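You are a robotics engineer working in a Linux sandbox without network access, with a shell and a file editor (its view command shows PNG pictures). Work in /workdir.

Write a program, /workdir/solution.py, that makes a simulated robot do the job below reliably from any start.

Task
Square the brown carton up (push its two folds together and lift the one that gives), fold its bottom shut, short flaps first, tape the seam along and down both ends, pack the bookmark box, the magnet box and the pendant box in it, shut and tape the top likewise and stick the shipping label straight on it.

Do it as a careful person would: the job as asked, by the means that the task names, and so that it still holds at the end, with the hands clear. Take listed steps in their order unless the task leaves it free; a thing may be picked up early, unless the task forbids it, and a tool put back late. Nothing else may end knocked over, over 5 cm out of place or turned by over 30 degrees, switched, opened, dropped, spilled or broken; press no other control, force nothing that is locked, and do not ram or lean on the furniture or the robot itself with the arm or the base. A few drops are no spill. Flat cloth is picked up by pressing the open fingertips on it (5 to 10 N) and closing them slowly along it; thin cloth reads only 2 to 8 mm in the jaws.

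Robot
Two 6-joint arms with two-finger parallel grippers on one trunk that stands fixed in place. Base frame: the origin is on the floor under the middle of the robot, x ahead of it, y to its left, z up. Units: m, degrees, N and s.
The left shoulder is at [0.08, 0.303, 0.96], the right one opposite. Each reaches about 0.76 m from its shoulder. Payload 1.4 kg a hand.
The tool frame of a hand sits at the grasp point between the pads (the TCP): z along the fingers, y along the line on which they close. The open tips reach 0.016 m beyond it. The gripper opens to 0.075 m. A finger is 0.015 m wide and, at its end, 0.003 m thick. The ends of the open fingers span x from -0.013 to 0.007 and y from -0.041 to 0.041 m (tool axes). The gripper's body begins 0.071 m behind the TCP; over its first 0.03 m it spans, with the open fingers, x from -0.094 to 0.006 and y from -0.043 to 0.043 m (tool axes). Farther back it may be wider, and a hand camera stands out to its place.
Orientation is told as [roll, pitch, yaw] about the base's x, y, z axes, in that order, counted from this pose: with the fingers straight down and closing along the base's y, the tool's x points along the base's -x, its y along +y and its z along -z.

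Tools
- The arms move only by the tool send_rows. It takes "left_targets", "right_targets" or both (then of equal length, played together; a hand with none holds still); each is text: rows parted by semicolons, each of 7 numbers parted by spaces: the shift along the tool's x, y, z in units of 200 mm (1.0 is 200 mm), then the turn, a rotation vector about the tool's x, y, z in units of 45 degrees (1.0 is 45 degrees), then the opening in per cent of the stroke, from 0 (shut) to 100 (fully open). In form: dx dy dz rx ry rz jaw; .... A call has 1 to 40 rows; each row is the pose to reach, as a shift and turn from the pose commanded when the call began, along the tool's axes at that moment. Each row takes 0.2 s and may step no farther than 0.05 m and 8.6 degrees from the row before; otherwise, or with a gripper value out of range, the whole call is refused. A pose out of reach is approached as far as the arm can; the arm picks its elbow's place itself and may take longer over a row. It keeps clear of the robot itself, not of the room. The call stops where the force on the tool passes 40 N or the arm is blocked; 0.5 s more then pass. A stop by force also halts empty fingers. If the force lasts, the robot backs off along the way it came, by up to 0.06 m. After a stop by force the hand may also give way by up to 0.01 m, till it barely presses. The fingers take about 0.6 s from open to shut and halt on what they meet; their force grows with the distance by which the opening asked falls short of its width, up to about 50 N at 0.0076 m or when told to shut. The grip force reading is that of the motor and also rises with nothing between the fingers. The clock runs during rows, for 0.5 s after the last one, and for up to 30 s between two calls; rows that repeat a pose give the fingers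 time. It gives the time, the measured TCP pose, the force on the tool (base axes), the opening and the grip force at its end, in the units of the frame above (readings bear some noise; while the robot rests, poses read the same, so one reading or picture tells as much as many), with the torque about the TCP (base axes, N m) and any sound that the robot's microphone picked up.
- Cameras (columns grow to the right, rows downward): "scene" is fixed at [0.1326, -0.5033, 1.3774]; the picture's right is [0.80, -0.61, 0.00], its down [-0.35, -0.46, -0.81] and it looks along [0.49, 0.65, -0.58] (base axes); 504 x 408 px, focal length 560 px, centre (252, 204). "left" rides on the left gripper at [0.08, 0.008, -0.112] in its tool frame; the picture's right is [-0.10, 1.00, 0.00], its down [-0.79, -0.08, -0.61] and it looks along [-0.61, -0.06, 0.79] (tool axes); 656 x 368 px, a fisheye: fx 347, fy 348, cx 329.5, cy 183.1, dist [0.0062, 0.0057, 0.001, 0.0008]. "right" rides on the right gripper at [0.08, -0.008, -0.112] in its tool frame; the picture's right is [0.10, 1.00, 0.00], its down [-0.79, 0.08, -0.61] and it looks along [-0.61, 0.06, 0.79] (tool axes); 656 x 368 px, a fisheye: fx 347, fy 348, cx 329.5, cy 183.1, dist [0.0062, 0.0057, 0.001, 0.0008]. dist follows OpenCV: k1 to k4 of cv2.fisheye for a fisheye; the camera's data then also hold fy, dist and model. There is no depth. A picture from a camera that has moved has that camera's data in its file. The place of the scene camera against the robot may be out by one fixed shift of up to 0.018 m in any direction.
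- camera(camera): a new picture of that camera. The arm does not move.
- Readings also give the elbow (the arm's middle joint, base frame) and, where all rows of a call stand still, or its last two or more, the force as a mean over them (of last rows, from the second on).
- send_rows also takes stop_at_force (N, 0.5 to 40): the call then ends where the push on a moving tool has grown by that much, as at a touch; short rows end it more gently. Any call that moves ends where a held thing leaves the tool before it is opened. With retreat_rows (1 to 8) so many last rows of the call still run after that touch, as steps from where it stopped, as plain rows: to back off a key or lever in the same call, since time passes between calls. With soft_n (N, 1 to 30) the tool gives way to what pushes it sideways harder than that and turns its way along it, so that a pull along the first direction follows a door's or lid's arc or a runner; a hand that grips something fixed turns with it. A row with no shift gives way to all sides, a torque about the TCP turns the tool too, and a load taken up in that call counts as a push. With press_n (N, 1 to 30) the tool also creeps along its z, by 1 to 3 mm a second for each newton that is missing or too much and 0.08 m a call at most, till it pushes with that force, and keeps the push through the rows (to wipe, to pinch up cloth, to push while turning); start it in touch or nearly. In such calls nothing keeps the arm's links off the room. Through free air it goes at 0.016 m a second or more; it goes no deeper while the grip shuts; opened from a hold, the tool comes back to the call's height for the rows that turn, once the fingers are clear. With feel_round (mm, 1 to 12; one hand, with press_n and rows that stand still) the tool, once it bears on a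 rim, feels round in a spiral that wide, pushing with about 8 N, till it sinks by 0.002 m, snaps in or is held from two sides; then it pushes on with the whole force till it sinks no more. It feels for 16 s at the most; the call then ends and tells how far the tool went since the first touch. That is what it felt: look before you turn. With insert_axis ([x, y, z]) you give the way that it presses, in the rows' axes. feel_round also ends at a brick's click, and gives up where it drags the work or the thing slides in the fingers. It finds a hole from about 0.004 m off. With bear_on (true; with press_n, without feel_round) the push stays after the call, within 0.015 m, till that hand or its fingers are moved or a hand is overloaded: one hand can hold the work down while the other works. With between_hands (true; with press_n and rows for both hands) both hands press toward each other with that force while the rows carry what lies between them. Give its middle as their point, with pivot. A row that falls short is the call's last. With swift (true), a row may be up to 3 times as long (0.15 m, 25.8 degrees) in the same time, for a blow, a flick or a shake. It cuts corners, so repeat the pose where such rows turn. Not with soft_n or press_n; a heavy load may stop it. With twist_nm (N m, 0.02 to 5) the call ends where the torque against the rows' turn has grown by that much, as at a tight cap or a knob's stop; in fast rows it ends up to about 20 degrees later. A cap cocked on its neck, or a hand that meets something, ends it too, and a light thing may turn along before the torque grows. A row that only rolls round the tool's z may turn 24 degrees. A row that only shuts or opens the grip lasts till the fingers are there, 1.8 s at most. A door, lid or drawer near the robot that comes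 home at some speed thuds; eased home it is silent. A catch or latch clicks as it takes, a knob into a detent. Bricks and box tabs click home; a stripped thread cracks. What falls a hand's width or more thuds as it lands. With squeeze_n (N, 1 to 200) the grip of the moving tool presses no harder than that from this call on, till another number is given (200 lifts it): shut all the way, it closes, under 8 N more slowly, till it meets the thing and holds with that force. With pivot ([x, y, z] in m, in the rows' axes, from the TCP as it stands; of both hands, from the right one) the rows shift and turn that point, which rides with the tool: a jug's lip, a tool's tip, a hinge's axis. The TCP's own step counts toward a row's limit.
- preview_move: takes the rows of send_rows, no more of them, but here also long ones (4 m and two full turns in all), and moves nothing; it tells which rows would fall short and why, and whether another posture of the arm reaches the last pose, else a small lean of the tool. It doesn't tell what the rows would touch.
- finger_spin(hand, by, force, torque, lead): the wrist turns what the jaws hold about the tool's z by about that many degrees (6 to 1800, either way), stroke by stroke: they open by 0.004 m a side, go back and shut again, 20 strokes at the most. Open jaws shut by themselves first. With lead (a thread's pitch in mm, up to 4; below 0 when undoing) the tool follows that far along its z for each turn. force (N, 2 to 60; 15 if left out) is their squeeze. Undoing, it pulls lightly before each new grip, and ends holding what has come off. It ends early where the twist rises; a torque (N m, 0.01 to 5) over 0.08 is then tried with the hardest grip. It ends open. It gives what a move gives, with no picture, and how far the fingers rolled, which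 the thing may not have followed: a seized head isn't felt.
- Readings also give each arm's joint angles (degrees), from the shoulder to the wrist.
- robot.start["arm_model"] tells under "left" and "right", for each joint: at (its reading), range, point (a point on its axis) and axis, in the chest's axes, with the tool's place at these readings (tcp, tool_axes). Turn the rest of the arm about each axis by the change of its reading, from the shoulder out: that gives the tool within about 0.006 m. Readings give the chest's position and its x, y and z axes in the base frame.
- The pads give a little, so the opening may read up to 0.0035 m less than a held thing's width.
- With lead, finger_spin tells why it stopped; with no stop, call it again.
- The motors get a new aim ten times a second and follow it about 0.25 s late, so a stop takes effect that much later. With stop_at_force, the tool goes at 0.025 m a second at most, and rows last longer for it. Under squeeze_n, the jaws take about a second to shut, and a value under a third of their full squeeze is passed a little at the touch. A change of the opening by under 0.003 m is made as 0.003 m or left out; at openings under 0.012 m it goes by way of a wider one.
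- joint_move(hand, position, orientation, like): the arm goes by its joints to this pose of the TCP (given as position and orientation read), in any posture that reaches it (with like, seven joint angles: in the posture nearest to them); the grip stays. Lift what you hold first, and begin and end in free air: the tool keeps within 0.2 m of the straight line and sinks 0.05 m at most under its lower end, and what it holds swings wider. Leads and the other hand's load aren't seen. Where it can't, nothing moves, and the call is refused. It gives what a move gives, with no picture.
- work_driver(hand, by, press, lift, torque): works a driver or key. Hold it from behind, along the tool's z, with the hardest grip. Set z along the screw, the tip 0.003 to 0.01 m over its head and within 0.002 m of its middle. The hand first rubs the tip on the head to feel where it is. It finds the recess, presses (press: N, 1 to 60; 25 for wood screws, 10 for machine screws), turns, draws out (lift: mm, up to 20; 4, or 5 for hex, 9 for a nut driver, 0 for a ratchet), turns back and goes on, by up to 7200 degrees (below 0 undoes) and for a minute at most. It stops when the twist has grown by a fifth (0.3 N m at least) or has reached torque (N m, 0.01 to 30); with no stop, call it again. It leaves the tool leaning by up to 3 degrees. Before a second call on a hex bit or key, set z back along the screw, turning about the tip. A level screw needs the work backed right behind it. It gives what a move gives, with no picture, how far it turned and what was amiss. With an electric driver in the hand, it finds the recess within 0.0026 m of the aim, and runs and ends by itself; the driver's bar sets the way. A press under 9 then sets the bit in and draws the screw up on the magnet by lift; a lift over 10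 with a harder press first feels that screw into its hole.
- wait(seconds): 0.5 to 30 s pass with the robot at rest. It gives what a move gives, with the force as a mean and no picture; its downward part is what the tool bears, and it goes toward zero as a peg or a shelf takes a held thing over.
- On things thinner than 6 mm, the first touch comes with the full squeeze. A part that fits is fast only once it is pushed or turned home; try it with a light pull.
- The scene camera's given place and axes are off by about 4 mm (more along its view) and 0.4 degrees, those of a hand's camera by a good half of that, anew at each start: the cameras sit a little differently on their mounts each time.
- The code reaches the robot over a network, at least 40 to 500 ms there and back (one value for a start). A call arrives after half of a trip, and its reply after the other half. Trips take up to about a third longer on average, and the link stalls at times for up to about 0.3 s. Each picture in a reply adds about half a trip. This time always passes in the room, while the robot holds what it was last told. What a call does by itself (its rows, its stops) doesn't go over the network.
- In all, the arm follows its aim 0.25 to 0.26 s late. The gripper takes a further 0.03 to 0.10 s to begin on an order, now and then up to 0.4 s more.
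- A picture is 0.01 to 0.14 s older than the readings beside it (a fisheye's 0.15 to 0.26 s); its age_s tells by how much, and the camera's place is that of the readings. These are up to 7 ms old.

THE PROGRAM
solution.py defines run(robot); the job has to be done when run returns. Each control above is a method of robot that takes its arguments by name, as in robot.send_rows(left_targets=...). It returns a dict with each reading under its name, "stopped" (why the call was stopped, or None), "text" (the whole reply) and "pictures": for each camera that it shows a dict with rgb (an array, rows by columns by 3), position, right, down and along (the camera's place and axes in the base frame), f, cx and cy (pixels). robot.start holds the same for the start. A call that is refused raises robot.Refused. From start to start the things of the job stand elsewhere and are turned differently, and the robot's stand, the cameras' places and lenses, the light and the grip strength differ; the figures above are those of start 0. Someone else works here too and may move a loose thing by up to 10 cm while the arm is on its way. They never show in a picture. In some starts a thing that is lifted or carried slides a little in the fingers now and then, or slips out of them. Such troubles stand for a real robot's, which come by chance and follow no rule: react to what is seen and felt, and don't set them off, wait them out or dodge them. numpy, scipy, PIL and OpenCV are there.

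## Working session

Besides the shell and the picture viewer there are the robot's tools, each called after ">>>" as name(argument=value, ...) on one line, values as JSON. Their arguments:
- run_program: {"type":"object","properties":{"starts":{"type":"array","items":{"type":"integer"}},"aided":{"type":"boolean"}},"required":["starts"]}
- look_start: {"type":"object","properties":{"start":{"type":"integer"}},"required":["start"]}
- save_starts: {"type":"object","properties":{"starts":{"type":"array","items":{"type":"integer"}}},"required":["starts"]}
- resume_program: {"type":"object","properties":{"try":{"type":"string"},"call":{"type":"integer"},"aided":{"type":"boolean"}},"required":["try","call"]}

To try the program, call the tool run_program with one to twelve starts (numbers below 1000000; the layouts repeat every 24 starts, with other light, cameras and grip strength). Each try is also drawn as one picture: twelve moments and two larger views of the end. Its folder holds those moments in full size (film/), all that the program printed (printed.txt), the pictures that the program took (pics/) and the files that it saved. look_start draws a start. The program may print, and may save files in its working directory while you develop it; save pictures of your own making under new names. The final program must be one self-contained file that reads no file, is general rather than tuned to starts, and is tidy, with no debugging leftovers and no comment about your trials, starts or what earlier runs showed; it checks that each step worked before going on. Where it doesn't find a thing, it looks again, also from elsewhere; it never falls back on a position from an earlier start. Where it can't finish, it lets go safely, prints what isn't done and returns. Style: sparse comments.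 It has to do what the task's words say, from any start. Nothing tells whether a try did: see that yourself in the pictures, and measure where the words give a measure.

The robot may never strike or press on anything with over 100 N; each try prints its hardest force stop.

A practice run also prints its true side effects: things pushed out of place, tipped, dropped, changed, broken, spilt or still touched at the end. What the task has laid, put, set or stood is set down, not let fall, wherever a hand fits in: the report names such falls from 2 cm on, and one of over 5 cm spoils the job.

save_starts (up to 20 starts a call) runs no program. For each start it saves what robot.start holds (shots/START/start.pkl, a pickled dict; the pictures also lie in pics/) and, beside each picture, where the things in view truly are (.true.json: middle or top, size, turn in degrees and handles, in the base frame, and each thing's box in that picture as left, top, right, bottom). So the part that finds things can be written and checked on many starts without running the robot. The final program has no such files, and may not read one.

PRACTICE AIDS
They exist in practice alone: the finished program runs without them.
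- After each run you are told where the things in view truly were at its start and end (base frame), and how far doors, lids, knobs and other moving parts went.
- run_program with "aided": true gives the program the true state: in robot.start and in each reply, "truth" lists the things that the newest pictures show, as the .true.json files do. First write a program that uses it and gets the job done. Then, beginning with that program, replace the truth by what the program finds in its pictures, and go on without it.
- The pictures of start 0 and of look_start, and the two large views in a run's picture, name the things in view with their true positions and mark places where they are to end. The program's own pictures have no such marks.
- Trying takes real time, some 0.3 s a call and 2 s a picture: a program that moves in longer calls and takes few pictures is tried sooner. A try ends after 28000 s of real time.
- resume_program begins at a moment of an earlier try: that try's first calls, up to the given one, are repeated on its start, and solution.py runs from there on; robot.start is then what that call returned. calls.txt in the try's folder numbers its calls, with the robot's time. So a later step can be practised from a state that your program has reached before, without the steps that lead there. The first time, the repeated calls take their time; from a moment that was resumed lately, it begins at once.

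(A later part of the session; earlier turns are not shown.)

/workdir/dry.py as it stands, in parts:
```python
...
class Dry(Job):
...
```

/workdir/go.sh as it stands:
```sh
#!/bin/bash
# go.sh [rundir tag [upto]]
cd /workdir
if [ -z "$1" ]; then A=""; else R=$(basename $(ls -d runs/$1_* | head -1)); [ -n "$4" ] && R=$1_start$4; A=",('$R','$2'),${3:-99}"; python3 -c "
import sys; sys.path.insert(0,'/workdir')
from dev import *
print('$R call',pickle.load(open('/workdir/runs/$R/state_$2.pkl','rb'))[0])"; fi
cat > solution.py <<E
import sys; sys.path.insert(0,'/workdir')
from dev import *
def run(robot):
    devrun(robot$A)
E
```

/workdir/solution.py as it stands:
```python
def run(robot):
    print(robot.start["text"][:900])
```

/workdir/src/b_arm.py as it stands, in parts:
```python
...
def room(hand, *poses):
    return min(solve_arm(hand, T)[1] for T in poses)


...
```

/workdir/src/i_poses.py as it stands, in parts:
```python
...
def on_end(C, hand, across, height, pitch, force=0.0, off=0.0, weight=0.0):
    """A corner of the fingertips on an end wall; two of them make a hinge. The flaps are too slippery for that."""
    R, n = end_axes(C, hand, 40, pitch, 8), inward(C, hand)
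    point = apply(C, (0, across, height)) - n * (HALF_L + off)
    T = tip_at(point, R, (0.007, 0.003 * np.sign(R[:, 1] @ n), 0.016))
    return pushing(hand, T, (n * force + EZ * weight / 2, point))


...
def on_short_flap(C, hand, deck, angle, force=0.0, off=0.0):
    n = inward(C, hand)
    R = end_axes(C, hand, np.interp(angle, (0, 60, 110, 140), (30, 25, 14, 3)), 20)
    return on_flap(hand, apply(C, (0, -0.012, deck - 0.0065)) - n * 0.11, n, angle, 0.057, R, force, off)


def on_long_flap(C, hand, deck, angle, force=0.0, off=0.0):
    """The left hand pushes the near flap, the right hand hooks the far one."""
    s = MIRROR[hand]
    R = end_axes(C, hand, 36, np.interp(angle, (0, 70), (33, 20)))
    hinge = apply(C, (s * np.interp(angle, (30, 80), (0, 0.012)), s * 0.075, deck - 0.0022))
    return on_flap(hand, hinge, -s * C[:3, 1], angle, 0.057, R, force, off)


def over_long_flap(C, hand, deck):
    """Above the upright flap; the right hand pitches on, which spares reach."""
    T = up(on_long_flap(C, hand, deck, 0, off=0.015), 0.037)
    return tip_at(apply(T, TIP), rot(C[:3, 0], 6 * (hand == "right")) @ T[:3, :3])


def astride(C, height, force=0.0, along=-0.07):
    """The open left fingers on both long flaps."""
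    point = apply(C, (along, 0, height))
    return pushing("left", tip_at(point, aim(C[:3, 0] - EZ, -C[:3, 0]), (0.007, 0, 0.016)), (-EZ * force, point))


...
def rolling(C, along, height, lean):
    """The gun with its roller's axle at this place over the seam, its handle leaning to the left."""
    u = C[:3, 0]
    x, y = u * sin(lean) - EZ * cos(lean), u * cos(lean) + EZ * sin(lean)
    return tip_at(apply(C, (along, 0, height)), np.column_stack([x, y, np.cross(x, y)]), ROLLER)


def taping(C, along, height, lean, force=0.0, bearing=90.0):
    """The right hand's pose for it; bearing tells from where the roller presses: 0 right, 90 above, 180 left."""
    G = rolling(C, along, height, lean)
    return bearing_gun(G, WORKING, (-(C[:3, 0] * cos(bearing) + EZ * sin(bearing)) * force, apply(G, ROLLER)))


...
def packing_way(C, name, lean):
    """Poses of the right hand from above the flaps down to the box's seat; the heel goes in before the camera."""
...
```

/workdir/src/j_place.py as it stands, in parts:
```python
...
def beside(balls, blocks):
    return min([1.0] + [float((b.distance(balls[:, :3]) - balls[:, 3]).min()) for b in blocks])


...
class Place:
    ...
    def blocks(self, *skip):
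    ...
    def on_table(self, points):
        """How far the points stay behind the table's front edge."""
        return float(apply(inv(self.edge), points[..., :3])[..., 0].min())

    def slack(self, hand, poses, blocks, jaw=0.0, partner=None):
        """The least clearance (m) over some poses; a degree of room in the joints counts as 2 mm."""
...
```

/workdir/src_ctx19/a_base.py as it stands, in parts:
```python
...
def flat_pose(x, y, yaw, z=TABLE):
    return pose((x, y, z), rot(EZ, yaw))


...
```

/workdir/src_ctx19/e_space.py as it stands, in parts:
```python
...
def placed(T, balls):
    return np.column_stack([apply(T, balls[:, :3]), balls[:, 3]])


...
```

```bash
cd /workdir && cat > t94.py <<'E'
from dry import *
with contextlib.redirect_stdout(io.StringIO()): j=Dry(22)
fixed=j.blocks("carton","gun",*BOXES)
body = np.array([(x, y, 0.02, 0.001) for x in np.linspace(-HALF_L, HALF_L, 7) for y in np.linspace(-HALF_W, HALF_W, 5)])
def prim(C):
    o={}
    sl=lambda h,P:j.slack(h,P,fixed)
    for h in HANDS:
        o['sf'+h[0]]=sl(h,[on_short_flap(C,h,d,a,off=off) for d in (0.179,0.106) for a,off in((0,0.025),(90,0),(160,0))])
        o['lf'+h[0]]=sl(h,[on_long_flap(C,h,d,a,off=off) for d in (0.179,0.106) for a,off in((0,0.015),(90,0))]+[over_long_flap(C,h,0.179)])
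        o['end'+h[0]]=min(max(sl(h,[on_end(C,h,a,z,p,off=0.025)]) for p in (4,20,36)) for a,z in ((0,0.076),(0,0.19),(-0.05,0.115),(0.025,0.124)))
    o['astr']=sl('left',[astride(C,z) for z in (0.106,0.26)])
    o['pack']=room('right',*packing_way(C,'bookmark',-7),*packing_way(C,'magnet',-7))*0.002
    o['tape']=sl('right',[taping(C,a,d+z,l) for d in (0.179,0.106) for a,z,l in ((END+0.04,-0.04,0),(END,0.012,0),(0,0.012,0),(-0.09,0.012,70),(-0.14,-0.05,70),(-0.05,0.105,14))])
    o['gun']=min(beside(placed(rolling(C,a,0.05,l),GUN_BALLS),fixed) for a,l in ((-0.126,80),(END+0.04,0)))
    return o
res=[]
for x in np.arange(0.38,0.55,0.02):
  for y in np.arange(-0.32,-0.1,0.02):
    for yaw in (-89,-97,-105,-113,-121,-129,-135):
        C=flat_pose(x,y,yaw); t=j.on_table(placed(C,body)); b=beside(placed(C,body),fixed)
        if t<-0.03 or b<0.015 or t>0.035: continue
        o=prim(C); res.append((min(o.values()),x,y,yaw,t,b,o))
res.sort(key=lambda r:-min(r[0],r[4]+0.02))
for r in res[:14]: print('%.0f x%.2f y%.2f %d edge %.0f free %.0f'%(r[0]*1000,*r[1:4],r[4]*1000,r[5]*1000),' '.join(f'{k}{v*1000:.0f}' for k,v in r[6].items()))
print(' '.join(f'{k}{v*1000:.0f}' for k,v in prim(flat_pose(0.43,-0.13,-89)).items()))
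E
python3 t94.py
```

```text
-41 x0.46 y-0.20 -89 edge -30 free 47 sfl-39 lfl36 endl52 sfr34 lfr51 endr55 astr-41 pack55 tape36 gun80
-46 x0.48 y-0.18 -89 edge -29 free 47 sfl-37 lfl34 endl52 sfr36 lfr48 endr54 astr-46 pack46 tape33 gun58
-52 x0.50 y-0.16 -89 edge -29 free 47 sfl-37 lfl30 endl51 sfr38 lfr22 endr51 astr-52 pack35 tape28 gun39
-54 x0.46 y-0.22 -89 edge -16 free 33 sfl-54 lfl9 endl51 sfr28 lfr50 endr54 astr-52 pack58 tape38 gun84
-55 x0.40 y-0.26 -97 edge -26 free 98 sfl-53 lfl6 endl51 sfr34 lfr57 endr51 astr-55 pack63 tape24 gun169
-56 x0.48 y-0.20 -89 edge -15 free 33 sfl-52 lfl9 endl51 sfr30 lfr47 endr53 astr-56 pack49 tape35 gun61
-57 x0.42 y-0.24 -97 edge -26 free 83 sfl-48 lfl13 endl51 sfr41 lfr56 endr58 astr-57 pack60 tape25 gun149
-58 x0.44 y-0.24 -89 edge -16 free 46 sfl-58 lfl6 endl51 sfr24 lfr52 endr54 astr-49 pack64 tape34 gun109
-60 x0.38 y-0.28 -97 edge -27 free 114 sfl-60 lfl-8 endl51 sfr28 lfr58 endr45 astr-55 pack65 tape24 gun149
-60 x0.44 y-0.22 -97 edge -25 free 63 sfl-44 lfl16 endl50 sfr46 lfr55 endr58 astr-60 pack57 tape28 gun125
-60 x0.52 y-0.14 -89 edge -28 free 47 sfl-38 lfl23 endl50 sfr38 lfr-31 endr42 astr-60 pack19 tape22 gun19
-61 x0.50 y-0.18 -89 edge -15 free 33 sfl-51 lfl5 endl50 sfr32 lfr20 endr51 astr-61 pack39 tape31 gun39
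-63 x0.42 y-0.26 -89 edge -17 free 68 sfl-63 lfl-4 endl51 sfr19 lfr54 endr54 astr-48 pack67 tape18 gun136
-64 x0.46 y-0.20 -97 edge -25 free 52 sfl-42 lfl15 endl50 sfr51 lfr53 endr57 astr-64 pack52 tape31 gun103
sfl45 lfl44 endl57 sfr56 lfr54 endr58 astr51 pack51 tape27 gun106
```

```bash
cd /workdir && python3 build.py && python3 dry.py 9 6 | cut -c1-200 && ./go.sh
```

```text
unused []
undefined []
  local unused way {'hand'}
2689 lines; longest 148
 9 cpu 33 sim 849 calls 344 ok D (531 -217 -93)  (-1, 0, 30, 0) 0.030686985184966428 [0. 0. 0.]
 6 cpu 30 sim 835 calls 334 ok D (486 -110 -78)  (-1, 0, 30, 8) 0.018131566434756878 [0. 0. 0.]
```

>>> run_program(starts=[102,1017,1024,1025,1026,1029,1031,1008,1009,1013], aided=true)

```text
start 102: the program ran to its end; ended at 1498 s after 811 calls; force stops 0; side effects: none; picture: runs/107_start102/film.png
truly, at the start (base frame, m): brown carton middle [0.463, -0.002, 0.742], turned -78.0 degrees; bookmark box middle [0.568, 0.234, 0.751], turned -91.0 degrees; brown carton inside top [0.419, -0.012, 0.818], turned -78.0 degrees; magnet box middle [0.447, 0.265, 0.755], turned 39.0 degrees; pendant box middle [0.676, -0.068, 0.757], turned 87.0 degrees; shipping label middle [0.728, 0.212, 0.815], turned -67.0 degrees; brown carton back bottom flap middle [0.408, -0.167, 0.751], turned to 0.0 degrees (shut 90.0, open 0.0); brown carton front bottom flap middle [0.376, -0.021, 0.742], turned to 0.0 degrees (shut 90.0, open 0.0); brown carton left bottom flap middle [0.372, 0.014, 0.748], turned to 0.0 degrees (shut 90.0, open 0.0); brown carton back wall middle [0.494, -0.149, 0.751], turned to 178.0 degrees (shut 90.0, open 0.0); brown carton left wall middle [0.455, 0.032, 0.748], turned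 to 2.0 degrees (shut 90.0, open 0.0); brown carton left top flap middle [0.538, 0.05, 0.748], turned to 0.0 degrees (shut 90.0, open 0.0); brown carton back top flap middle [0.581, -0.13, 0.751], turned to 0.0 degrees (shut 90.0, open 0.0); brown carton front top flap middle [0.549, 0.017, 0.742], turned to 0.0 degrees (shut 90.0, open 0.0)
truly, at the end (base frame, m): shipping label middle [0.449, -0.112, 0.845], turned 179.0 degrees; brown carton right top flap middle [0.477, -0.174, 0.839], turned to 90.0 degrees (shut 90.0, open 0.0); brown carton right wall middle [0.475, -0.212, 0.792], turned to 89.9 degrees (shut 90.0, open 0.0); brown carton back top flap middle [0.44, -0.099, 0.843], turned to 90.3 degrees (shut 90.0, open 0.0); brown carton back wall middle [0.401, -0.098, 0.792], turned to 90.1 degrees (shut 90.0, open 0.0); brown carton front top flap middle [0.517, -0.101, 0.843], turned to 90.2 degrees (shut 90.0, open 0.0); red tape gun middle [0.581, -0.466, 0.769], turned 4.0 degrees
truly, parts that move: brown carton back bottom flap turns from 90 (shut) to 0 (open) degrees: 0 at the start, -0.3 to 90.3 on the way, 90 at the end; brown carton front bottom flap turns from 90 (shut) to 0 (open) degrees: 0 at the start, -0.3 to 90.3 on the way, 90 at the end; brown carton left bottom flap turns from 90 (shut) to 0 (open) degrees: 0 at the start, 0 to 136 on the way, 89.7 at the end; brown carton back wall turns from 90 (shut) to 0 (open) degrees: 178 at the start, 45 to 178 on the way, 90.1 at the end; brown carton left wall turns from 90 (shut) to 0 (open) degrees: 2 at the start, 2 to 135 on the way, 89.9 at the end; brown carton left top flap turns from 90 (shut) to 0 (open) degrees: 0 at the start, 0 to 135.4 on the way, 90 at the end; brown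 carton back top flap turns from 90 (shut) to 0 (open) degrees: 0 at the start, 0 to 90.3 on the way, 90.3 at the end; brown carton front top flap turns from 90 (shut) to 0 (open) degrees: 0 at the start, -4.4 to 90.3 on the way, 90.2 at the end

start 1017: the program ran to its end; ended at 1482 s after 796 calls; force stops 0; side effects: none; picture: runs/107_start1017/film.png
truly, at the start (base frame, m): bookmark box middle [0.528, 0.163, 0.751], turned 90.0 degrees; brown carton inside top [0.487, -0.165, 0.818], turned -94.0 degrees; magnet box middle [0.43, 0.071, 0.755], turned -69.0 degrees; pendant box middle [0.714, -0.157, 0.757], turned -85.0 degrees; shipping label middle [0.685, 0.11, 0.815], turned -90.0 degrees; brown carton front bottom flap middle [0.443, -0.162, 0.742], turned to 0.0 degrees (shut 90.0, open 0.0); brown carton left bottom flap middle [0.449, -0.127, 0.748], turned to 0.0 degrees (shut 90.0, open 0.0); brown carton back bottom flap middle [0.433, -0.312, 0.751], turned to 0.0 degrees (shut 90.0, open 0.0); brown carton right bottom flap middle [0.435, -0.347, 0.744], turned to -0.0 degrees (shut 90.0, open 0.0); brown carton left wall middle [0.534, -0.133, 0.748], turned to 2.0 degrees (shut 90.0, open 0.0); brown carton back wall middle [0.522, -0.317, 0.751], turned to 178.0 degrees (shut 90.0, open 0.0); brown carton right wall middle [0.519, -0.353, 0.744], turned to 2.0 degrees (shut 90.0, open 0.0); brown carton left top flap middle [0.619, -0.138, 0.748], turned to 0.0 degrees (shut 90.0, open 0.0); brown carton front top flap middle [0.62, -0.174, 0.742], turned to 0.0 degrees (shut 90.0, open 0.0); brown carton back top flap middle [0.61, -0.323, 0.751], turned to 0.0 degrees (shut 90.0, open 0.0); brown carton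 right top flap middle [0.604, -0.358, 0.744], turned to -0.0 degrees (shut 90.0, open 0.0)
truly, at the end (base frame, m): brown carton middle [0.551, -0.134, 0.792], turned -91.0 degrees; shipping label middle [0.439, -0.148, 0.845], turned -180.0 degrees; brown carton right top flap middle [0.473, -0.206, 0.839], turned to 90.0 degrees (shut 90.0, open 0.0); brown carton back top flap middle [0.435, -0.132, 0.843], turned to 90.3 degrees (shut 90.0, open 0.0); brown carton right wall middle [0.472, -0.245, 0.792], turned to 89.7 degrees (shut 90.0, open 0.0); brown carton front top flap middle [0.513, -0.133, 0.843], turned to 90.2 degrees (shut 90.0, open 0.0); brown carton back wall middle [0.397, -0.132, 0.792], turned to 90.3 degrees (shut 90.0, open 0.0); brown carton left top flap middle [0.475, -0.059, 0.839], turned to 90.0 degrees (shut 90.0, open 0.0); brown carton left wall middle [0.476, -0.021, 0.792], turned to 89.7 degrees (shut 90.0, open 0.0); red tape gun middle [0.589, -0.515, 0.769], turned 3.0 degrees
truly, parts that move: brown carton front bottom flap turns from 90 (shut) to 0 (open) degrees: 0 at the start, 0 to 90.3 on the way, 90.2 at the end; brown carton left bottom flap turns from 90 (shut) to 0 (open) degrees: 0 at the start, 0 to 134.5 on the way, 89.7 at the end; brown carton back bottom flap turns from 90 (shut) to 0 (open) degrees: 0 at the start, 0 to 90.3 on the way, 90 at the end; brown carton right bottom flap turns from 90 (shut) to 0 (open) degrees: -0 at the start, -0 to 137.5 on the way, 89.7 at the end; brown carton left wall turns from 90 (shut) to 0 (open) degrees: 2 at the start, 2 to 135 on the way, 89.7 at the end; brown carton back wall turns from 90 (shut) to 0 (open) degrees: 178 at the start, 45 to 178 on the way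, 90.3 at the end; brown carton right wall turns from 90 (shut) to 0 (open) degrees: 2 at the start, 2 to 135 on the way, 89.7 at the end; brown carton left top flap turns from 90 (shut) to 0 (open) degrees: 0 at the start, 0 to 136.1 on the way, 90 at the end

start 1024: the program ran to its end; ended at 834 s after 456 calls; force stops 0; side effects: none; picture: runs/107_start1024/film.png
truly, at the start (base frame, m): bookmark box middle [0.525, 0.204, 0.751], turned 79.0 degrees; brown carton inside top [0.465, -0.039, 0.818], turned -111.0 degrees; magnet box middle [0.408, 0.182, 0.755], turned 73.0 degrees; pendant box middle [0.696, -0.126, 0.757], turned -119.0 degrees; shipping label middle [0.657, 0.132, 0.815], turned -103.0 degrees; brown carton back bottom flap middle [0.369, -0.162, 0.751], turned to 0.0 degrees (shut 90.0, open 0.0); brown carton right bottom flap middle [0.36, -0.196, 0.744], turned to -0.0 degrees (shut 90.0, open 0.0); brown carton back wall middle [0.451, -0.195, 0.751], turned to 178.0 degrees (shut 90.0, open 0.0); brown carton right wall middle [0.439, -0.227, 0.744], turned to 2.0 degrees (shut 90.0, open 0.0); brown carton front bottom flap middle [0.423, -0.023, 0.742], turned to 0.0 degrees (shut 90.0, open 0.0); brown carton back top flap middle [0.534, -0.227, 0.751], turned to 0.0 degrees (shut 90.0, open 0.0); brown carton right top flap middle [0.518, -0.258, 0.744], turned to -0.0 degrees (shut 90.0, open 0.0); brown carton left bottom flap middle [0.44, 0.009, 0.748], turned to 0.0 degrees (shut 90.0, open 0.0); brown carton left wall middle [0.519, -0.022, 0.748], turned to 2.0 degrees (shut 90.0, open 0.0); brown carton front top flap middle [0.589, -0.087, 0.742], turned to 0.0 degrees (shut 90.0, open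 0.0); brown carton left top flap middle [0.598, -0.053, 0.748], turned to 0.0 degrees (shut 90.0, open 0.0)
truly, at the end (base frame, m): brown carton middle [0.438, -0.143, 0.742], turned -90.0 degrees; bookmark box middle [0.525, 0.204, 0.751], turned 79.0 degrees; magnet box middle [0.408, 0.182, 0.755], turned 73.0 degrees; pendant box middle [0.678, -0.162, 0.757], turned -122.0 degrees; shipping label middle [0.657, 0.132, 0.815], turned -103.0 degrees; brown carton back wall middle [0.438, -0.143, 0.895], turned to 90.0 degrees (shut 90.0, open 0.0); brown carton back top flap middle [0.527, -0.142, 0.895], turned to 0.9 degrees (shut 90.0, open 0.0); brown carton back bottom flap middle [0.352, -0.143, 0.88], turned to 24.1 degrees (shut 90.0, open 0.0); brown carton right bottom flap middle [0.387, -0.217, 0.818], turned to 82.9 degrees (shut 90.0, open 0.0); brown carton right wall middle [0.438, -0.255, 0.819], turned to 90.0 degrees (shut 90.0, open 0.0); brown carton right top flap middle [0.523, -0.254, 0.818], turned to 1.4 degrees (shut 90.0, open 0.0); brown carton left wall middle [0.437, -0.031, 0.819], turned to 90.0 degrees (shut 90.0, open 0.0); brown carton left top flap middle [0.522, -0.031, 0.819], turned to -0.1 degrees (shut 90.0, open 0.0); brown carton front top flap middle [0.527, -0.143, 0.743], turned to 1.3 degrees (shut 90.0, open 0.0); brown carton front bottom flap middle [0.35, -0.144, 0.75], turned to 12.3 degrees (shut 90.0, open 0.0); red tape gun middle [0.537, -0.488, 0.769], turned 45.0 degrees
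truly, parts that move: brown carton back bottom flap turns from 90 (shut) to 0 (open) degrees: 0 at the start, 0 to 64.8 on the way, 24.1 at the end; brown carton right bottom flap turns from 90 (shut) to 0 (open) degrees: -0 at the start, -0 to 136.1 on the way, 82.9 at the end; brown carton back wall turns from 90 (shut) to 0 (open) degrees: 178 at the start, 45 to 178 on the way, 90 at the end; brown carton right wall turns from 90 (shut) to 0 (open) degrees: 2 at the start, 2 to 135 on the way, 90 at the end; brown carton front bottom flap turns from 90 (shut) to 0 (open) degrees: 0 at the start, 0 to 30.1 on the way, 12.3 at the end; brown carton back top flap turns from 90 (shut) to 0 (open) degrees: 0 at the start, -0.1 to 4 on the way, 0.9 at the end; brown carton right top flap turns from 90 (shut) to 0 (open) degrees: -0 at the start, -0 to 2.4 on the way, 1.4 at the end; brown carton left bottom flap turns from 90 (shut) to 0 (open) degrees: 0 at the start, 0 to 132.3 on the way, 83.3 at the end

start 1025: the program ran to its end; ended at 1332 s after 736 calls; force stops 0; side effects: none; picture: runs/107_start1025/film.png
truly, at the start (base frame, m): bookmark box middle [0.521, 0.255, 0.751], turned 140.0 degrees; brown carton inside top [0.466, -0.11, 0.818], turned -125.0 degrees; magnet box middle [0.355, 0.126, 0.755], turned 80.0 degrees; pendant box middle [0.461, 0.125, 0.757], turned 95.0 degrees; shipping label middle [0.611, 0.096, 0.815], turned -97.0 degrees; brown carton back bottom flap middle [0.344, -0.207, 0.751], turned to 0.0 degrees (shut 90.0, open 0.0); brown carton right bottom flap middle [0.327, -0.238, 0.744], turned to -0.0 degrees (shut 90.0, open 0.0); brown carton back wall middle [0.416, -0.259, 0.751],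 turned to 178.0 degrees (shut 90.0, open 0.0); brown carton front bottom flap middle [0.43, -0.085, 0.742], turned to 0.0 degrees (shut 90.0, open 0.0); brown carton right wall middle [0.396, -0.288, 0.744], turned to 2.0 degrees (shut 90.0, open 0.0); brown carton left bottom flap middle [0.453, -0.059, 0.748], turned to 0.0 degrees (shut 90.0, open 0.0); brown carton left wall middle [0.523, -0.107, 0.748], turned to 2.0 degrees (shut 90.0, open 0.0); brown carton back top flap middle [0.489, -0.31, 0.751], turned to 0.0 degrees (shut 90.0, open 0.0); brown carton right top flap middle [0.465, -0.336, 0.744], turned to -0.0 degrees (shut 90.0, open 0.0); brown carton front top flap middle [0.575, -0.187, 0.742], turned to 0.0 degrees (shut 90.0, open 0.0); brown carton left top flap middle [0.592, -0.156, 0.748], turned to 0.0 degrees (shut 90.0, open 0.0)
truly, at the end (base frame, m): brown carton middle [0.504, -0.122, 0.792], turned -89.0 degrees; shipping label middle [0.403, -0.136, 0.845], turned -175.0 degrees; brown carton right top flap middle [0.429, -0.198, 0.839], turned to 90.0 degrees (shut 90.0, open 0.0); brown carton back top flap middle [0.389, -0.126, 0.843], turned to 90.3 degrees (shut 90.0, open 0.0); brown carton right wall middle [0.43, -0.236, 0.792], turned to 89.4 degrees (shut 90.0, open 0.0); brown carton front top flap middle [0.466, -0.123, 0.843], turned to 90.2 degrees (shut 90.0, open 0.0); brown carton back wall middle [0.351, -0.127, 0.792], turned to 90.6 degrees (shut 90.0, open 0.0); brown carton left top flap middle [0.426, -0.051, 0.837], turned to 92.6 degrees (shut 90.0, open 0.0); brown carton left wall middle [0.425, -0.013, 0.792], turned to 89.4 degrees (shut 90.0, open 0.0); red tape gun middle [0.547, -0.476, 0.769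], turned 5.0 degrees; label feeder middle [0.637, 0.092, 0.777], turned -97.0 degrees
truly, parts that move: brown carton back bottom flap turns from 90 (shut) to 0 (open) degrees: 0 at the start, -1.5 to 90.3 on the way, 90 at the end; brown carton right bottom flap turns from 90 (shut) to 0 (open) degrees: -0 at the start, -0 to 142.1 on the way, 89.7 at the end; brown carton back wall turns from 90 (shut) to 0 (open) degrees: 178 at the start, 45 to 178 on the way, 90.6 at the end; brown carton front bottom flap turns from 90 (shut) to 0 (open) degrees: 0 at the start, -1.4 to 90.3 on the way, 90 at the end; brown carton right wall turns from 90 (shut) to 0 (open) degrees: 2 at the start, 2 to 135 on the way, 89.4 at the end; brown carton left bottom flap turns from 90 (shut) to 0 (open) degrees: 0 at the start, 0 to 129.8 on the way, 89.7 at the end; brown carton left wall turns from 90 (shut) to 0 (open) degrees: 2 at the start, 2 to 135 on the way, 89.4 at the end; brown carton back top flap turns from 90 (shut) to 0 (open) degrees: 0 at the start, -0.2 to 90.3 on the way, 90.3 at the end

start 1026: the program ran to its end; ended at 1210 s after 709 calls; force stops 0; side effects: none; picture: runs/107_start1026/film.png
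truly, at the start (base frame, m): brown carton middle [0.446, -0.099, 0.742], turned -74.0 degrees; bookmark box middle [0.443, 0.173, 0.751], turned 104.0 degrees; brown carton inside top [0.404, -0.111, 0.818], turned -74.0 degrees; magnet box middle [0.319, 0.195, 0.755], turned -89.0 degrees; pendant box middle [0.604, 0.066, 0.757], turned -29.0 degrees; shipping label middle [0.591, 0.194, 0.815], turned -93.0 degrees; brown carton left bottom flap middle [0.355, -0.089, 0.748], turned to 0.0 degrees (shut 90.0, open 0.0); brown carton front bottom flap middle [0.361, -0.124, 0.742], turned to 0.0 degrees (shut 90.0, open 0.0); brown carton left wall middle [0.437, -0.065, 0.748], turned to 2.0 degrees (shut 90.0, open 0.0); brown carton back bottom flap middle [0.403, -0.267, 0.751], turned to 0.0 degrees (shut 90.0, open 0.0); brown carton left top flap middle [0.518, -0.041, 0.748], turned to 0.0 degrees (shut 90.0, open 0.0); brown carton back wall middle [0.488, -0.243, 0.751], turned to 178.0 degrees (shut 90.0, open 0.0); brown carton front top flap middle [0.532, -0.074, 0.742], turned to 0.0 degrees (shut 90.0, open 0.0); brown carton back top flap middle [0.574, -0.218, 0.751], turned to 0.0 degrees (shut 90.0, open 0.0); label feeder middle [0.617, 0.192, 0.777], turned -93.0 degrees
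truly, at the end (base frame, m): brown carton middle [0.512, -0.135, 0.792], turned -92.0 degrees; shipping label middle [0.408, -0.14, 0.845], turned 179.0 degrees; brown carton right top flap middle [0.433, -0.207, 0.839], turned to 90.0 degrees (shut 90.0, open 0.0); brown carton back top flap middle [0.397, -0.132, 0.843], turned to 90.3 degrees (shut 90.0, open 0.0); brown carton right wall middle [0.432, -0.245, 0.792], turned to 89.9 degrees (shut 90.0, open 0.0); brown carton front top flap middle [0.474, -0.134, 0.843], turned to 89.7 degrees (shut 90.0, open 0.0); brown carton back wall middle [0.359, -0.13, 0.792], turned to 90.1 degrees (shut 90.0, open 0.0); red tape gun middle [0.483, -0.487, 0.769], turned 19.0 degrees; brown carton left wall middle [0.439, -0.021, 0.792], turned to 89.9 degrees (shut 90.0, open 0.0); label feeder middle [0.616, 0.192, 0.777], turned -93.0 degrees
truly, parts that move: brown carton left bottom flap turns from 90 (shut) to 0 (open) degrees: 0 at the start, 0 to 134.6 on the way, 89.7 at the end; brown carton front bottom flap turns from 90 (shut) to 0 (open) degrees: 0 at the start, 0 to 90.3 on the way, 90 at the end; brown carton left wall turns from 90 (shut) to 0 (open) degrees: 2 at the start, 2 to 135 on the way, 89.9 at the end; brown carton back bottom flap turns from 90 (shut) to 0 (open) degrees: 0 at the start, 0 to 90.3 on the way, 90 at the end; brown carton left top flap turns from 90 (shut) to 0 (open) degrees: 0 at the start, -0.2 to 137.3 on the way, 90 at the end; brown carton back wall turns from 90 (shut) to 0 (open) degrees: 178 at the start, 45 to 178 on the way, 90.1 at the end; brown carton front top flap turns from 90 (shut) to 0 (open) degrees: 0 at the start, -1.5 to 90.3 on the way, 89.7 at the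 end; brown carton back top flap turns from 90 (shut) to 0 (open) degrees: 0 at the start, 0 to 90.3 on the way, 90.3 at the end

start 1029: the program ran to its end; ended at 1427 s after 687 calls; force stops 0; side effects: none; picture: runs/107_start1029/film.png
truly, at the start (base frame, m): bookmark box middle [0.429, 0.165, 0.751], turned -74.0 degrees; brown carton inside top [0.369, -0.06, 0.818], turned -115.0 degrees; magnet box middle [0.31, 0.154, 0.755], turned -19.0 degrees; pendant box middle [0.591, -0.165, 0.757], turned 159.0 degrees; shipping label middle [0.534, 0.174, 0.815], turned -78.0 degrees; brown carton back wall middle [0.345, -0.215, 0.751], turned to 178.0 degrees (shut 90.0, open 0.0); brown carton back bottom flap middle [0.265, -0.177, 0.751], turned to 0.0 degrees (shut 90.0, open 0.0); brown carton back top flap middle [0.426, -0.253, 0.751], turned to 0.0 degrees (shut 90.0, open 0.0); brown carton front bottom flap middle [0.329, -0.041, 0.742], turned to 0.0 degrees (shut 90.0, open 0.0); brown carton left wall middle [0.425, -0.048, 0.748], turned to 2.0 degrees (shut 90.0, open 0.0); brown carton front top flap middle [0.49, -0.118, 0.742], turned to 0.0 degrees (shut 90.0, open 0.0); brown carton left bottom flap middle [0.348, -0.011, 0.748], turned to 0.0 degrees (shut 90.0, open 0.0); brown carton left top flap middle [0.502, -0.084, 0.748], turned to 0.0 degrees (shut 90.0, open 0.0); label feeder middle [0.56, 0.18, 0.777], turned -78.0 degrees; leaflet middle [0.77, -0.149, 0.873], turned -88.0 degrees; red tape gun middle [0.476, -0.558, 0.769], turned 1.0 degrees
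truly, at the end (base frame, m): brown carton middle [0.507, -0.124, 0.792], turned -94.0 degrees; shipping label middle [0.396, -0.12, 0.845], turned 176.0 degrees; brown carton right top flap middle [0.425, -0.193, 0.839], turned to 90.0 degrees (shut 90.0, open 0.0); brown carton back top flap middle [0.391, -0.117, 0.843], turned to 90.3 degrees (shut 90.0, open 0.0); brown carton right wall middle [0.423, -0.231, 0.792], turned to 89.7 degrees (shut 90.0, open 0.0); brown carton front top flap middle [0.469, -0.122, 0.843], turned to 89.9 degrees (shut 90.0, open 0.0); brown carton back wall middle [0.353, -0.115, 0.792], turned to 90.3 degrees (shut 90.0, open 0.0); label feeder middle [0.559, 0.18, 0.777], turned -78.0 degrees; red tape gun middle [0.478, -0.557, 0.769], turned 1.0 degrees
truly, parts that move: brown carton back wall turns from 90 (shut) to 0 (open) degrees: 178 at the start, 45 to 178 on the way, 90.3 at the end; brown carton back bottom flap turns from 90 (shut) to 0 (open) degrees: 0 at the start, 0 to 90.3 on the way, 90 at the end; brown carton back top flap turns from 90 (shut) to 0 (open) degrees: 0 at the start, 0 to 90.3 on the way, 90.3 at the end; brown carton front bottom flap turns from 90 (shut) to 0 (open) degrees: 0 at the start, 0 to 90.3 on the way, 90 at the end; brown carton left wall turns from 90 (shut) to 0 (open) degrees: 2 at the start, 2 to 135 on the way, 89.7 at the end; brown carton front top flap turns from 90 (shut) to 0 (open) degrees: 0 at the start, -1.6 to 90 on the way, 89.9 at the end; brown carton left bottom flap turns from 90 (shut) to 0 (open) degrees: 0 at the start, 0 to 131.6 on the way, 89.7 at the end; brown carton left top flap turns from 90 (shut) to 0 (open) degrees: 0 at the start, 0 to 135.6 on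 the way, 90 at the end

start 1031: the program ran to its end; ended at 557 s after 340 calls; force stops 0; side effects: none; picture: runs/107_start1031/film.png
truly, at the start (base frame, m): brown carton middle [0.471, -0.139, 0.742], turned -85.0 degrees; bookmark box middle [0.508, 0.138, 0.751], turned 102.0 degrees; brown carton inside top [0.426, -0.142, 0.818], turned -85.0 degrees; magnet box middle [0.399, 0.131, 0.755], turned -82.0 degrees; pendant box middle [0.64, -0.086, 0.757], turned 145.0 degrees; shipping label middle [0.681, 0.124, 0.815], turned -113.0 degrees; brown carton left bottom flap middle [0.383, -0.111, 0.748], turned to 0.0 degrees (shut 90.0, open 0.0); brown carton front bottom flap middle [0.382, -0.146, 0.742], turned to 0.0 degrees (shut 90.0, open 0.0); brown carton back bottom flap middle [0.395, -0.296, 0.751], turned to 0.0 degrees (shut 90.0, open 0.0); brown carton left wall middle [0.468, -0.104, 0.748], turned to 2.0 degrees (shut 90.0, open 0.0); brown carton right bottom flap middle [0.402, -0.33, 0.744], turned to -0.0 degrees (shut 90.0, open 0.0); brown carton back wall middle [0.484, -0.288, 0.751], turned to 178.0 degrees (shut 90.0, open 0.0); brown carton right wall middle [0.487, -0.323, 0.744], turned to 2.0 degrees (shut 90.0, open 0.0); brown carton left top flap middle [0.553, -0.096, 0.748], turned to 0.0 degrees (shut 90.0, open 0.0); brown carton front top flap middle [0.559, -0.131, 0.742], turned to 0.0 degrees (shut 90.0, open 0.0); brown carton back top flap middle [0.572, -0.28, 0.751], turned to 0.0 degrees (shut 90.0, open 0.0)
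truly, at the end (base frame, m): brown carton middle [0.367, -0.135, 0.866], turned -90.0 degrees; bookmark box middle [0.508, 0.138, 0.751], turned 102.0 degrees; brown carton inside top [0.444, -0.135, 0.911], turned -90.0 degrees; magnet box middle [0.399, 0.131, 0.755], turned -82.0 degrees; pendant box middle [0.64, -0.086, 0.757], turned 145.0 degrees; shipping label middle [0.681, 0.124, 0.815], turned -113.0 degrees; brown carton front bottom flap middle [0.376, -0.135, 0.954], turned to 13.4 degrees (shut 90.0, open 0.0); brown carton right bottom flap middle [0.444, -0.209, 0.918], turned to 83.4 degrees (shut 90.0, open 0.0); brown carton right wall middle [0.444, -0.247, 0.866], turned to 89.9 degrees (shut 90.0, open 0.0); brown carton back bottom flap middle [0.505, -0.135, 0.952], turned to 25.0 degrees (shut 90.0, open 0.0); brown carton left bottom flap middle [0.444, -0.061, 0.918], turned to 83.4 degrees (shut 90.0, open 0.0); brown carton front top flap middle [0.368, -0.135, 0.778], turned to 0.5 degrees (shut 90.0, open 0.0); brown carton left wall middle [0.444, -0.023, 0.866], turned to 89.9 degrees (shut 90.0, open 0.0); brown carton back wall middle [0.521, -0.135, 0.866], turned to 90.1 degrees (shut 90.0, open 0.0); brown carton right top flap middle [0.444, -0.247, 0.782], turned to -0.0 degrees (shut 90.0, open 0.0); brown carton left top flap middle [0.444, -0.023, 0.782], turned to -0.0 degrees (shut 90.0, open 0.0)
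truly, parts that move: brown carton left bottom flap turns from 90 (shut) to 0 (open) degrees: 0 at the start, 0 to 136.9 on the way, 83.4 at the end; brown carton front bottom flap turns from 90 (shut) to 0 (open) degrees: 0 at the start, 0 to 29.6 on the way, 13.4 at the end; brown carton back bottom flap turns from 90 (shut) to 0 (open) degrees: 0 at the start, 0 to 56.4 on the way, 25 at the end; brown carton left wall turns from 90 (shut) to 0 (open) degrees: 2 at the start, 2 to 135 on the way, 89.9 at the end; brown carton right bottom flap turns from 90 (shut) to 0 (open) degrees: -0 at the start, -0 to 137.2 on the way, 83.4 at the end; brown carton back wall turns from 90 (shut) to 0 (open) degrees: 178 at the start, 45 to 178 on the way, 90.1 at the end; brown carton right wall turns from 90 (shut) to 0 (open) degrees: 2 at the start, 2 to 135 on the way, 89.9 at the end; brown carton left top flap turns from 90 (shut) to 0 (open) degrees: 0 at the start, 0 to 0 on the way, -0 at the end

start 1008: the program ran to its end; ended at 1429 s after 735 calls; force stops 0; side effects: none; picture: runs/107_start1008/film.png
truly, at the start (base frame, m): brown carton middle [0.449, 0.169, 0.742], turned -68.0 degrees; bookmark box middle [0.506, 0.342, 0.751], turned -5.0 degrees; brown carton inside top [0.408, 0.152, 0.818], turned -68.0 degrees; magnet box middle [0.456, 0.446, 0.755], turned 106.0 degrees; pendant box middle [0.677, 0.143, 0.757], turned -54.0 degrees; shipping label middle [0.638, 0.317, 0.815], turned -88.0 degrees; brown carton back bottom flap middle [0.424, -0.004, 0.751], turned to 0.0 degrees (shut 90.0, open 0.0); brown carton front bottom flap middle [0.367, 0.135, 0.742], turned to 0.0 degrees (shut 90.0, open 0.0);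 brown carton right bottom flap middle [0.441, -0.035, 0.744], turned to -0.0 degrees (shut 90.0, open 0.0); brown carton left bottom flap middle [0.357, 0.169, 0.748], turned to 0.0 degrees (shut 90.0, open 0.0); brown carton back wall middle [0.506, 0.03, 0.751], turned to 178.0 degrees (shut 90.0, open 0.0); brown carton right wall middle [0.52, -0.003, 0.744], turned to 2.0 degrees (shut 90.0, open 0.0); brown carton left wall middle [0.436, 0.201, 0.748], turned to 2.0 degrees (shut 90.0, open 0.0); brown carton left top flap middle [0.514, 0.234, 0.748], turned to 0.0 degrees (shut 90.0, open 0.0); brown carton back top flap middle [0.588, 0.064, 0.751], turned to 0.0 degrees (shut 90.0, open 0.0); brown carton front top flap middle [0.531, 0.203, 0.742], turned to 0.0 degrees (shut 90.0, open 0.0)
truly, at the end (base frame, m): brown carton middle [0.517, -0.119, 0.792], turned -90.0 degrees; shipping label middle [0.406, -0.129, 0.845], turned -180.0 degrees; brown carton right top flap middle [0.439, -0.192, 0.839], turned to 90.0 degrees (shut 90.0, open 0.0); brown carton back top flap middle [0.401, -0.119, 0.843], turned to 90.3 degrees (shut 90.0, open 0.0); brown carton right wall middle [0.439, -0.231, 0.792], turned to 89.5 degrees (shut 90.0, open 0.0); brown carton front top flap middle [0.478, -0.118, 0.843], turned to 90.0 degrees (shut 90.0, open 0.0); brown carton back wall middle [0.363, -0.119, 0.792], turned to 90.5 degrees (shut 90.0, open 0.0); brown carton left wall middle [0.44, -0.007, 0.792], turned to 89.5 degrees (shut 90.0, open 0.0); label feeder middle [0.663, 0.318, 0.777], turned -88.0 degrees; red tape gun middle [0.639, -0.359, 0.769], turned 4.0 degrees
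truly, parts that move: brown carton back bottom flap turns from 90 (shut) to 0 (open) degrees: 0 at the start, 0 to 90.3 on the way, 90 at the end; brown carton front bottom flap turns from 90 (shut) to 0 (open) degrees: 0 at the start, 0 to 90.3 on the way, 90 at the end; brown carton right bottom flap turns from 90 (shut) to 0 (open) degrees: -0 at the start, -0 to 138.1 on the way, 89.7 at the end; brown carton left bottom flap turns from 90 (shut) to 0 (open) degrees: 0 at the start, 0 to 130.7 on the way, 89.7 at the end; brown carton back wall turns from 90 (shut) to 0 (open) degrees: 178 at the start, 45 to 178 on the way, 90.5 at the end; brown carton right wall turns from 90 (shut) to 0 (open) degrees: 2 at the start, 2 to 135 on the way, 89.5 at the end; brown carton left wall turns from 90 (shut) to 0 (open) degrees: 2 at the start, 2 to 135 on the way, 89.5 at the end; brown carton left top flap turns from 90 (shut) to 0 (open) degrees: 0 at the start, 0 to 130.5 on the way, 90 at the end

start 1009: the program ran to its end; ended at 1370 s after 744 calls; force stops 0; side effects: none; picture: runs/107_start1009/film.png
truly, at the start (base frame, m): brown carton middle [0.359, -0.075, 0.742], turned -83.0 degrees; bookmark box middle [0.398, 0.344, 0.751], turned 74.0 degrees; brown carton inside top [0.315, -0.081, 0.818], turned -83.0 degrees; magnet box middle [0.403, 0.149, 0.755], turned -177.0 degrees; pendant box middle [0.579, -0.071, 0.757], turned 59.0 degrees; shipping label middle [0.54, 0.128, 0.815], turned -110.0 degrees; brown carton left wall middle [0.354, -0.04, 0.748], turned to 2.0 degrees (shut 90.0, open 0.0); brown carton left bottom flap middle [0.27, -0.051, 0.748], turned to 0.0 degrees (shut 90.0, open 0.0); brown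 carton front bottom flap middle [0.271, -0.087, 0.742], turned to 0.0 degrees (shut 90.0, open 0.0); brown carton back wall middle [0.378, -0.224, 0.751], turned to 178.0 degrees (shut 90.0, open 0.0); brown carton back bottom flap middle [0.29, -0.235, 0.751], turned to 0.0 degrees (shut 90.0, open 0.0); brown carton left top flap middle [0.439, -0.03, 0.748], turned to 0.0 degrees (shut 90.0, open 0.0); brown carton front top flap middle [0.447, -0.064, 0.742], turned to 0.0 degrees (shut 90.0, open 0.0); brown carton right wall middle [0.383, -0.259, 0.744], turned to 2.0 degrees (shut 90.0, open 0.0); brown carton right bottom flap middle [0.298, -0.27, 0.744], turned to -0.0 degrees (shut 90.0, open 0.0); brown carton back top flap middle [0.466, -0.212, 0.751], turned to 0.0 degrees (shut 90.0, open 0.0)
truly, at the end (base frame, m): brown carton middle [0.507, -0.138, 0.792], turned -91.0 degrees; shipping label middle [0.405, -0.144, 0.845], turned 180.0 degrees; brown carton right top flap middle [0.429, -0.211, 0.839], turned to 90.0 degrees (shut 90.0, open 0.0); brown carton back top flap middle [0.391, -0.137, 0.843], turned to 90.3 degrees (shut 90.0, open 0.0); brown carton right wall middle [0.428, -0.249, 0.792], turned to 89.7 degrees (shut 90.0, open 0.0); brown carton front top flap middle [0.469, -0.138, 0.843], turned to 89.9 degrees (shut 90.0, open 0.0); brown carton back wall middle [0.353, -0.136, 0.792], turned to 90.3 degrees (shut 90.0, open 0.0); brown carton left top flap middle [0.431, -0.064, 0.839], turned to 90.0 degrees (shut 90.0, open 0.0); red tape gun middle [0.447, -0.449, 0.769], turned -10.0 degrees; label feeder middle [0.564, 0.119, 0.777], turned -110.0 degrees; brown carton left wall middle [0.432, -0.026, 0.792], turned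 to 89.7 degrees (shut 90.0, open 0.0)
truly, parts that move: brown carton left wall turns from 90 (shut) to 0 (open) degrees: 2 at the start, 2 to 135 on the way, 89.7 at the end; brown carton left bottom flap turns from 90 (shut) to 0 (open) degrees: 0 at the start, 0 to 134.6 on the way, 89.7 at the end; brown carton front bottom flap turns from 90 (shut) to 0 (open) degrees: 0 at the start, 0 to 90.3 on the way, 90.3 at the end; brown carton back wall turns from 90 (shut) to 0 (open) degrees: 178 at the start, 45 to 178 on the way, 90.3 at the end; brown carton back bottom flap turns from 90 (shut) to 0 (open) degrees: 0 at the start, 0 to 90.3 on the way, 90 at the end; brown carton left top flap turns from 90 (shut) to 0 (open) degrees: 0 at the start, -0.2 to 132.1 on the way, 90 at the end; brown carton front top flap turns from 90 (shut) to 0 (open) degrees: 0 at the start, -1.3 to 90 on the way, 89.9 at the end; brown carton right wall turns from 90 (shut) to 0 (open) degrees: 2 at the start, 2 to 135 on the way, 89.7 at the end

start 1013: the program ran to its end; ended at 1413 s after 787 calls; force stops 0; side effects: none; picture: runs/107_start1013/film.png
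truly, at the start (base frame, m): bookmark box middle [0.465, 0.306, 0.751], turned -47.0 degrees; brown carton inside top [0.474, 0.053, 0.818], turned -123.0 degrees; magnet box middle [0.335, 0.264, 0.755], turned 115.0 degrees; pendant box middle [0.671, 0.118, 0.757], turned 124.0 degrees; shipping label middle [0.643, 0.242, 0.815], turned -87.0 degrees; brown carton back bottom flap middle [0.355, -0.048, 0.751], turned to 0.0 degrees (shut 90.0, open 0.0); brown carton right bottom flap middle [0.339, -0.08, 0.744], turned to -0.0 degrees (shut 90.0, open 0.0); brown carton right wall middle [0.41, -0.127, 0.744], turned to 2.0 degrees (shut 90.0, open 0.0); brown carton back wall middle [0.429, -0.097, 0.751], turned to 178.0 degrees (shut 90.0, open 0.0); brown carton left bottom flap middle [0.46, 0.104, 0.748], turned to 0.0 degrees (shut 90.0, open 0.0); brown carton front bottom flap middle [0.437, 0.077, 0.742], turned to 0.0 degrees (shut 90.0, open 0.0); brown carton right top flap middle [0.481, -0.173, 0.744], turned to -0.0 degrees (shut 90.0, open 0.0); brown carton back top flap middle [0.503, -0.146, 0.751], turned to 0.0 degrees (shut 90.0, open 0.0); brown carton left wall middle [0.531, 0.057, 0.748], turned to 2.0 degrees (shut 90.0, open 0.0); brown carton front top flap middle [0.586, -0.021, 0.742], turned to 0.0 degrees (shut 90.0, open 0.0); brown carton left top flap middle [0.602, 0.011, 0.748], turned to 0.0 degrees (shut 90.0, open 0.0)
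truly, at the end (base frame, m): brown carton middle [0.517, -0.124, 0.792], turned -89.0 degrees; shipping label middle [0.4, -0.129, 0.845], turned -179.0 degrees; brown carton right top flap middle [0.44, -0.199, 0.839], turned to 90.0 degrees (shut 90.0, open 0.0); brown carton back top flap middle [0.401, -0.126, 0.843], turned to 90.3 degrees (shut 90.0, open 0.0); brown carton right wall middle [0.441, -0.237, 0.792], turned to 89.5 degrees (shut 90.0, open 0.0); brown carton front top flap middle [0.478, -0.124, 0.843], turned to 90.0 degrees (shut 90.0, open 0.0); brown carton back wall middle [0.363, -0.126, 0.792], turned to 90.5 degrees (shut 90.0, open 0.0); brown carton left top flap middle [0.439, -0.051, 0.839], turned to 90.0 degrees (shut 90.0, open 0.0); brown carton left wall middle [0.439, -0.013, 0.792], turned to 89.5 degrees (shut 90.0, open 0.0); red tape gun middle [0.586, -0.386, 0.769], turned -2.0 degrees; label feeder middle [0.669, 0.243, 0.777], turned -87.0 degrees
truly, parts that move: brown carton back bottom flap turns from 90 (shut) to 0 (open) degrees: 0 at the start, 0 to 90.3 on the way, 90 at the end; brown carton right bottom flap turns from 90 (shut) to 0 (open) degrees: -0 at the start, -0 to 134.1 on the way, 89.7 at the end; brown carton right wall turns from 90 (shut) to 0 (open) degrees: 2 at the start, 2 to 135 on the way, 89.5 at the end; brown carton back wall turns from 90 (shut) to 0 (open) degrees: 178 at the start, 45 to 178 on the way, 90.5 at the end; brown carton left bottom flap turns from 90 (shut) to 0 (open) degrees: 0 at the start, 0 to 135.5 on the way, 89.7 at the end; brown carton front bottom flap turns from 90 (shut) to 0 (open) degrees: 0 at the start, 0 to 90.3 on the way, 90 at the end; brown carton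 right top flap turns from 90 (shut) to 0 (open) degrees: -0 at the start, -0 to 135.6 on the way, 90 at the end; brown carton back top flap turns from 90 (shut) to 0 (open) degrees: 0 at the start, -0.3 to 90.3 on the way, 90.3 at the end
```

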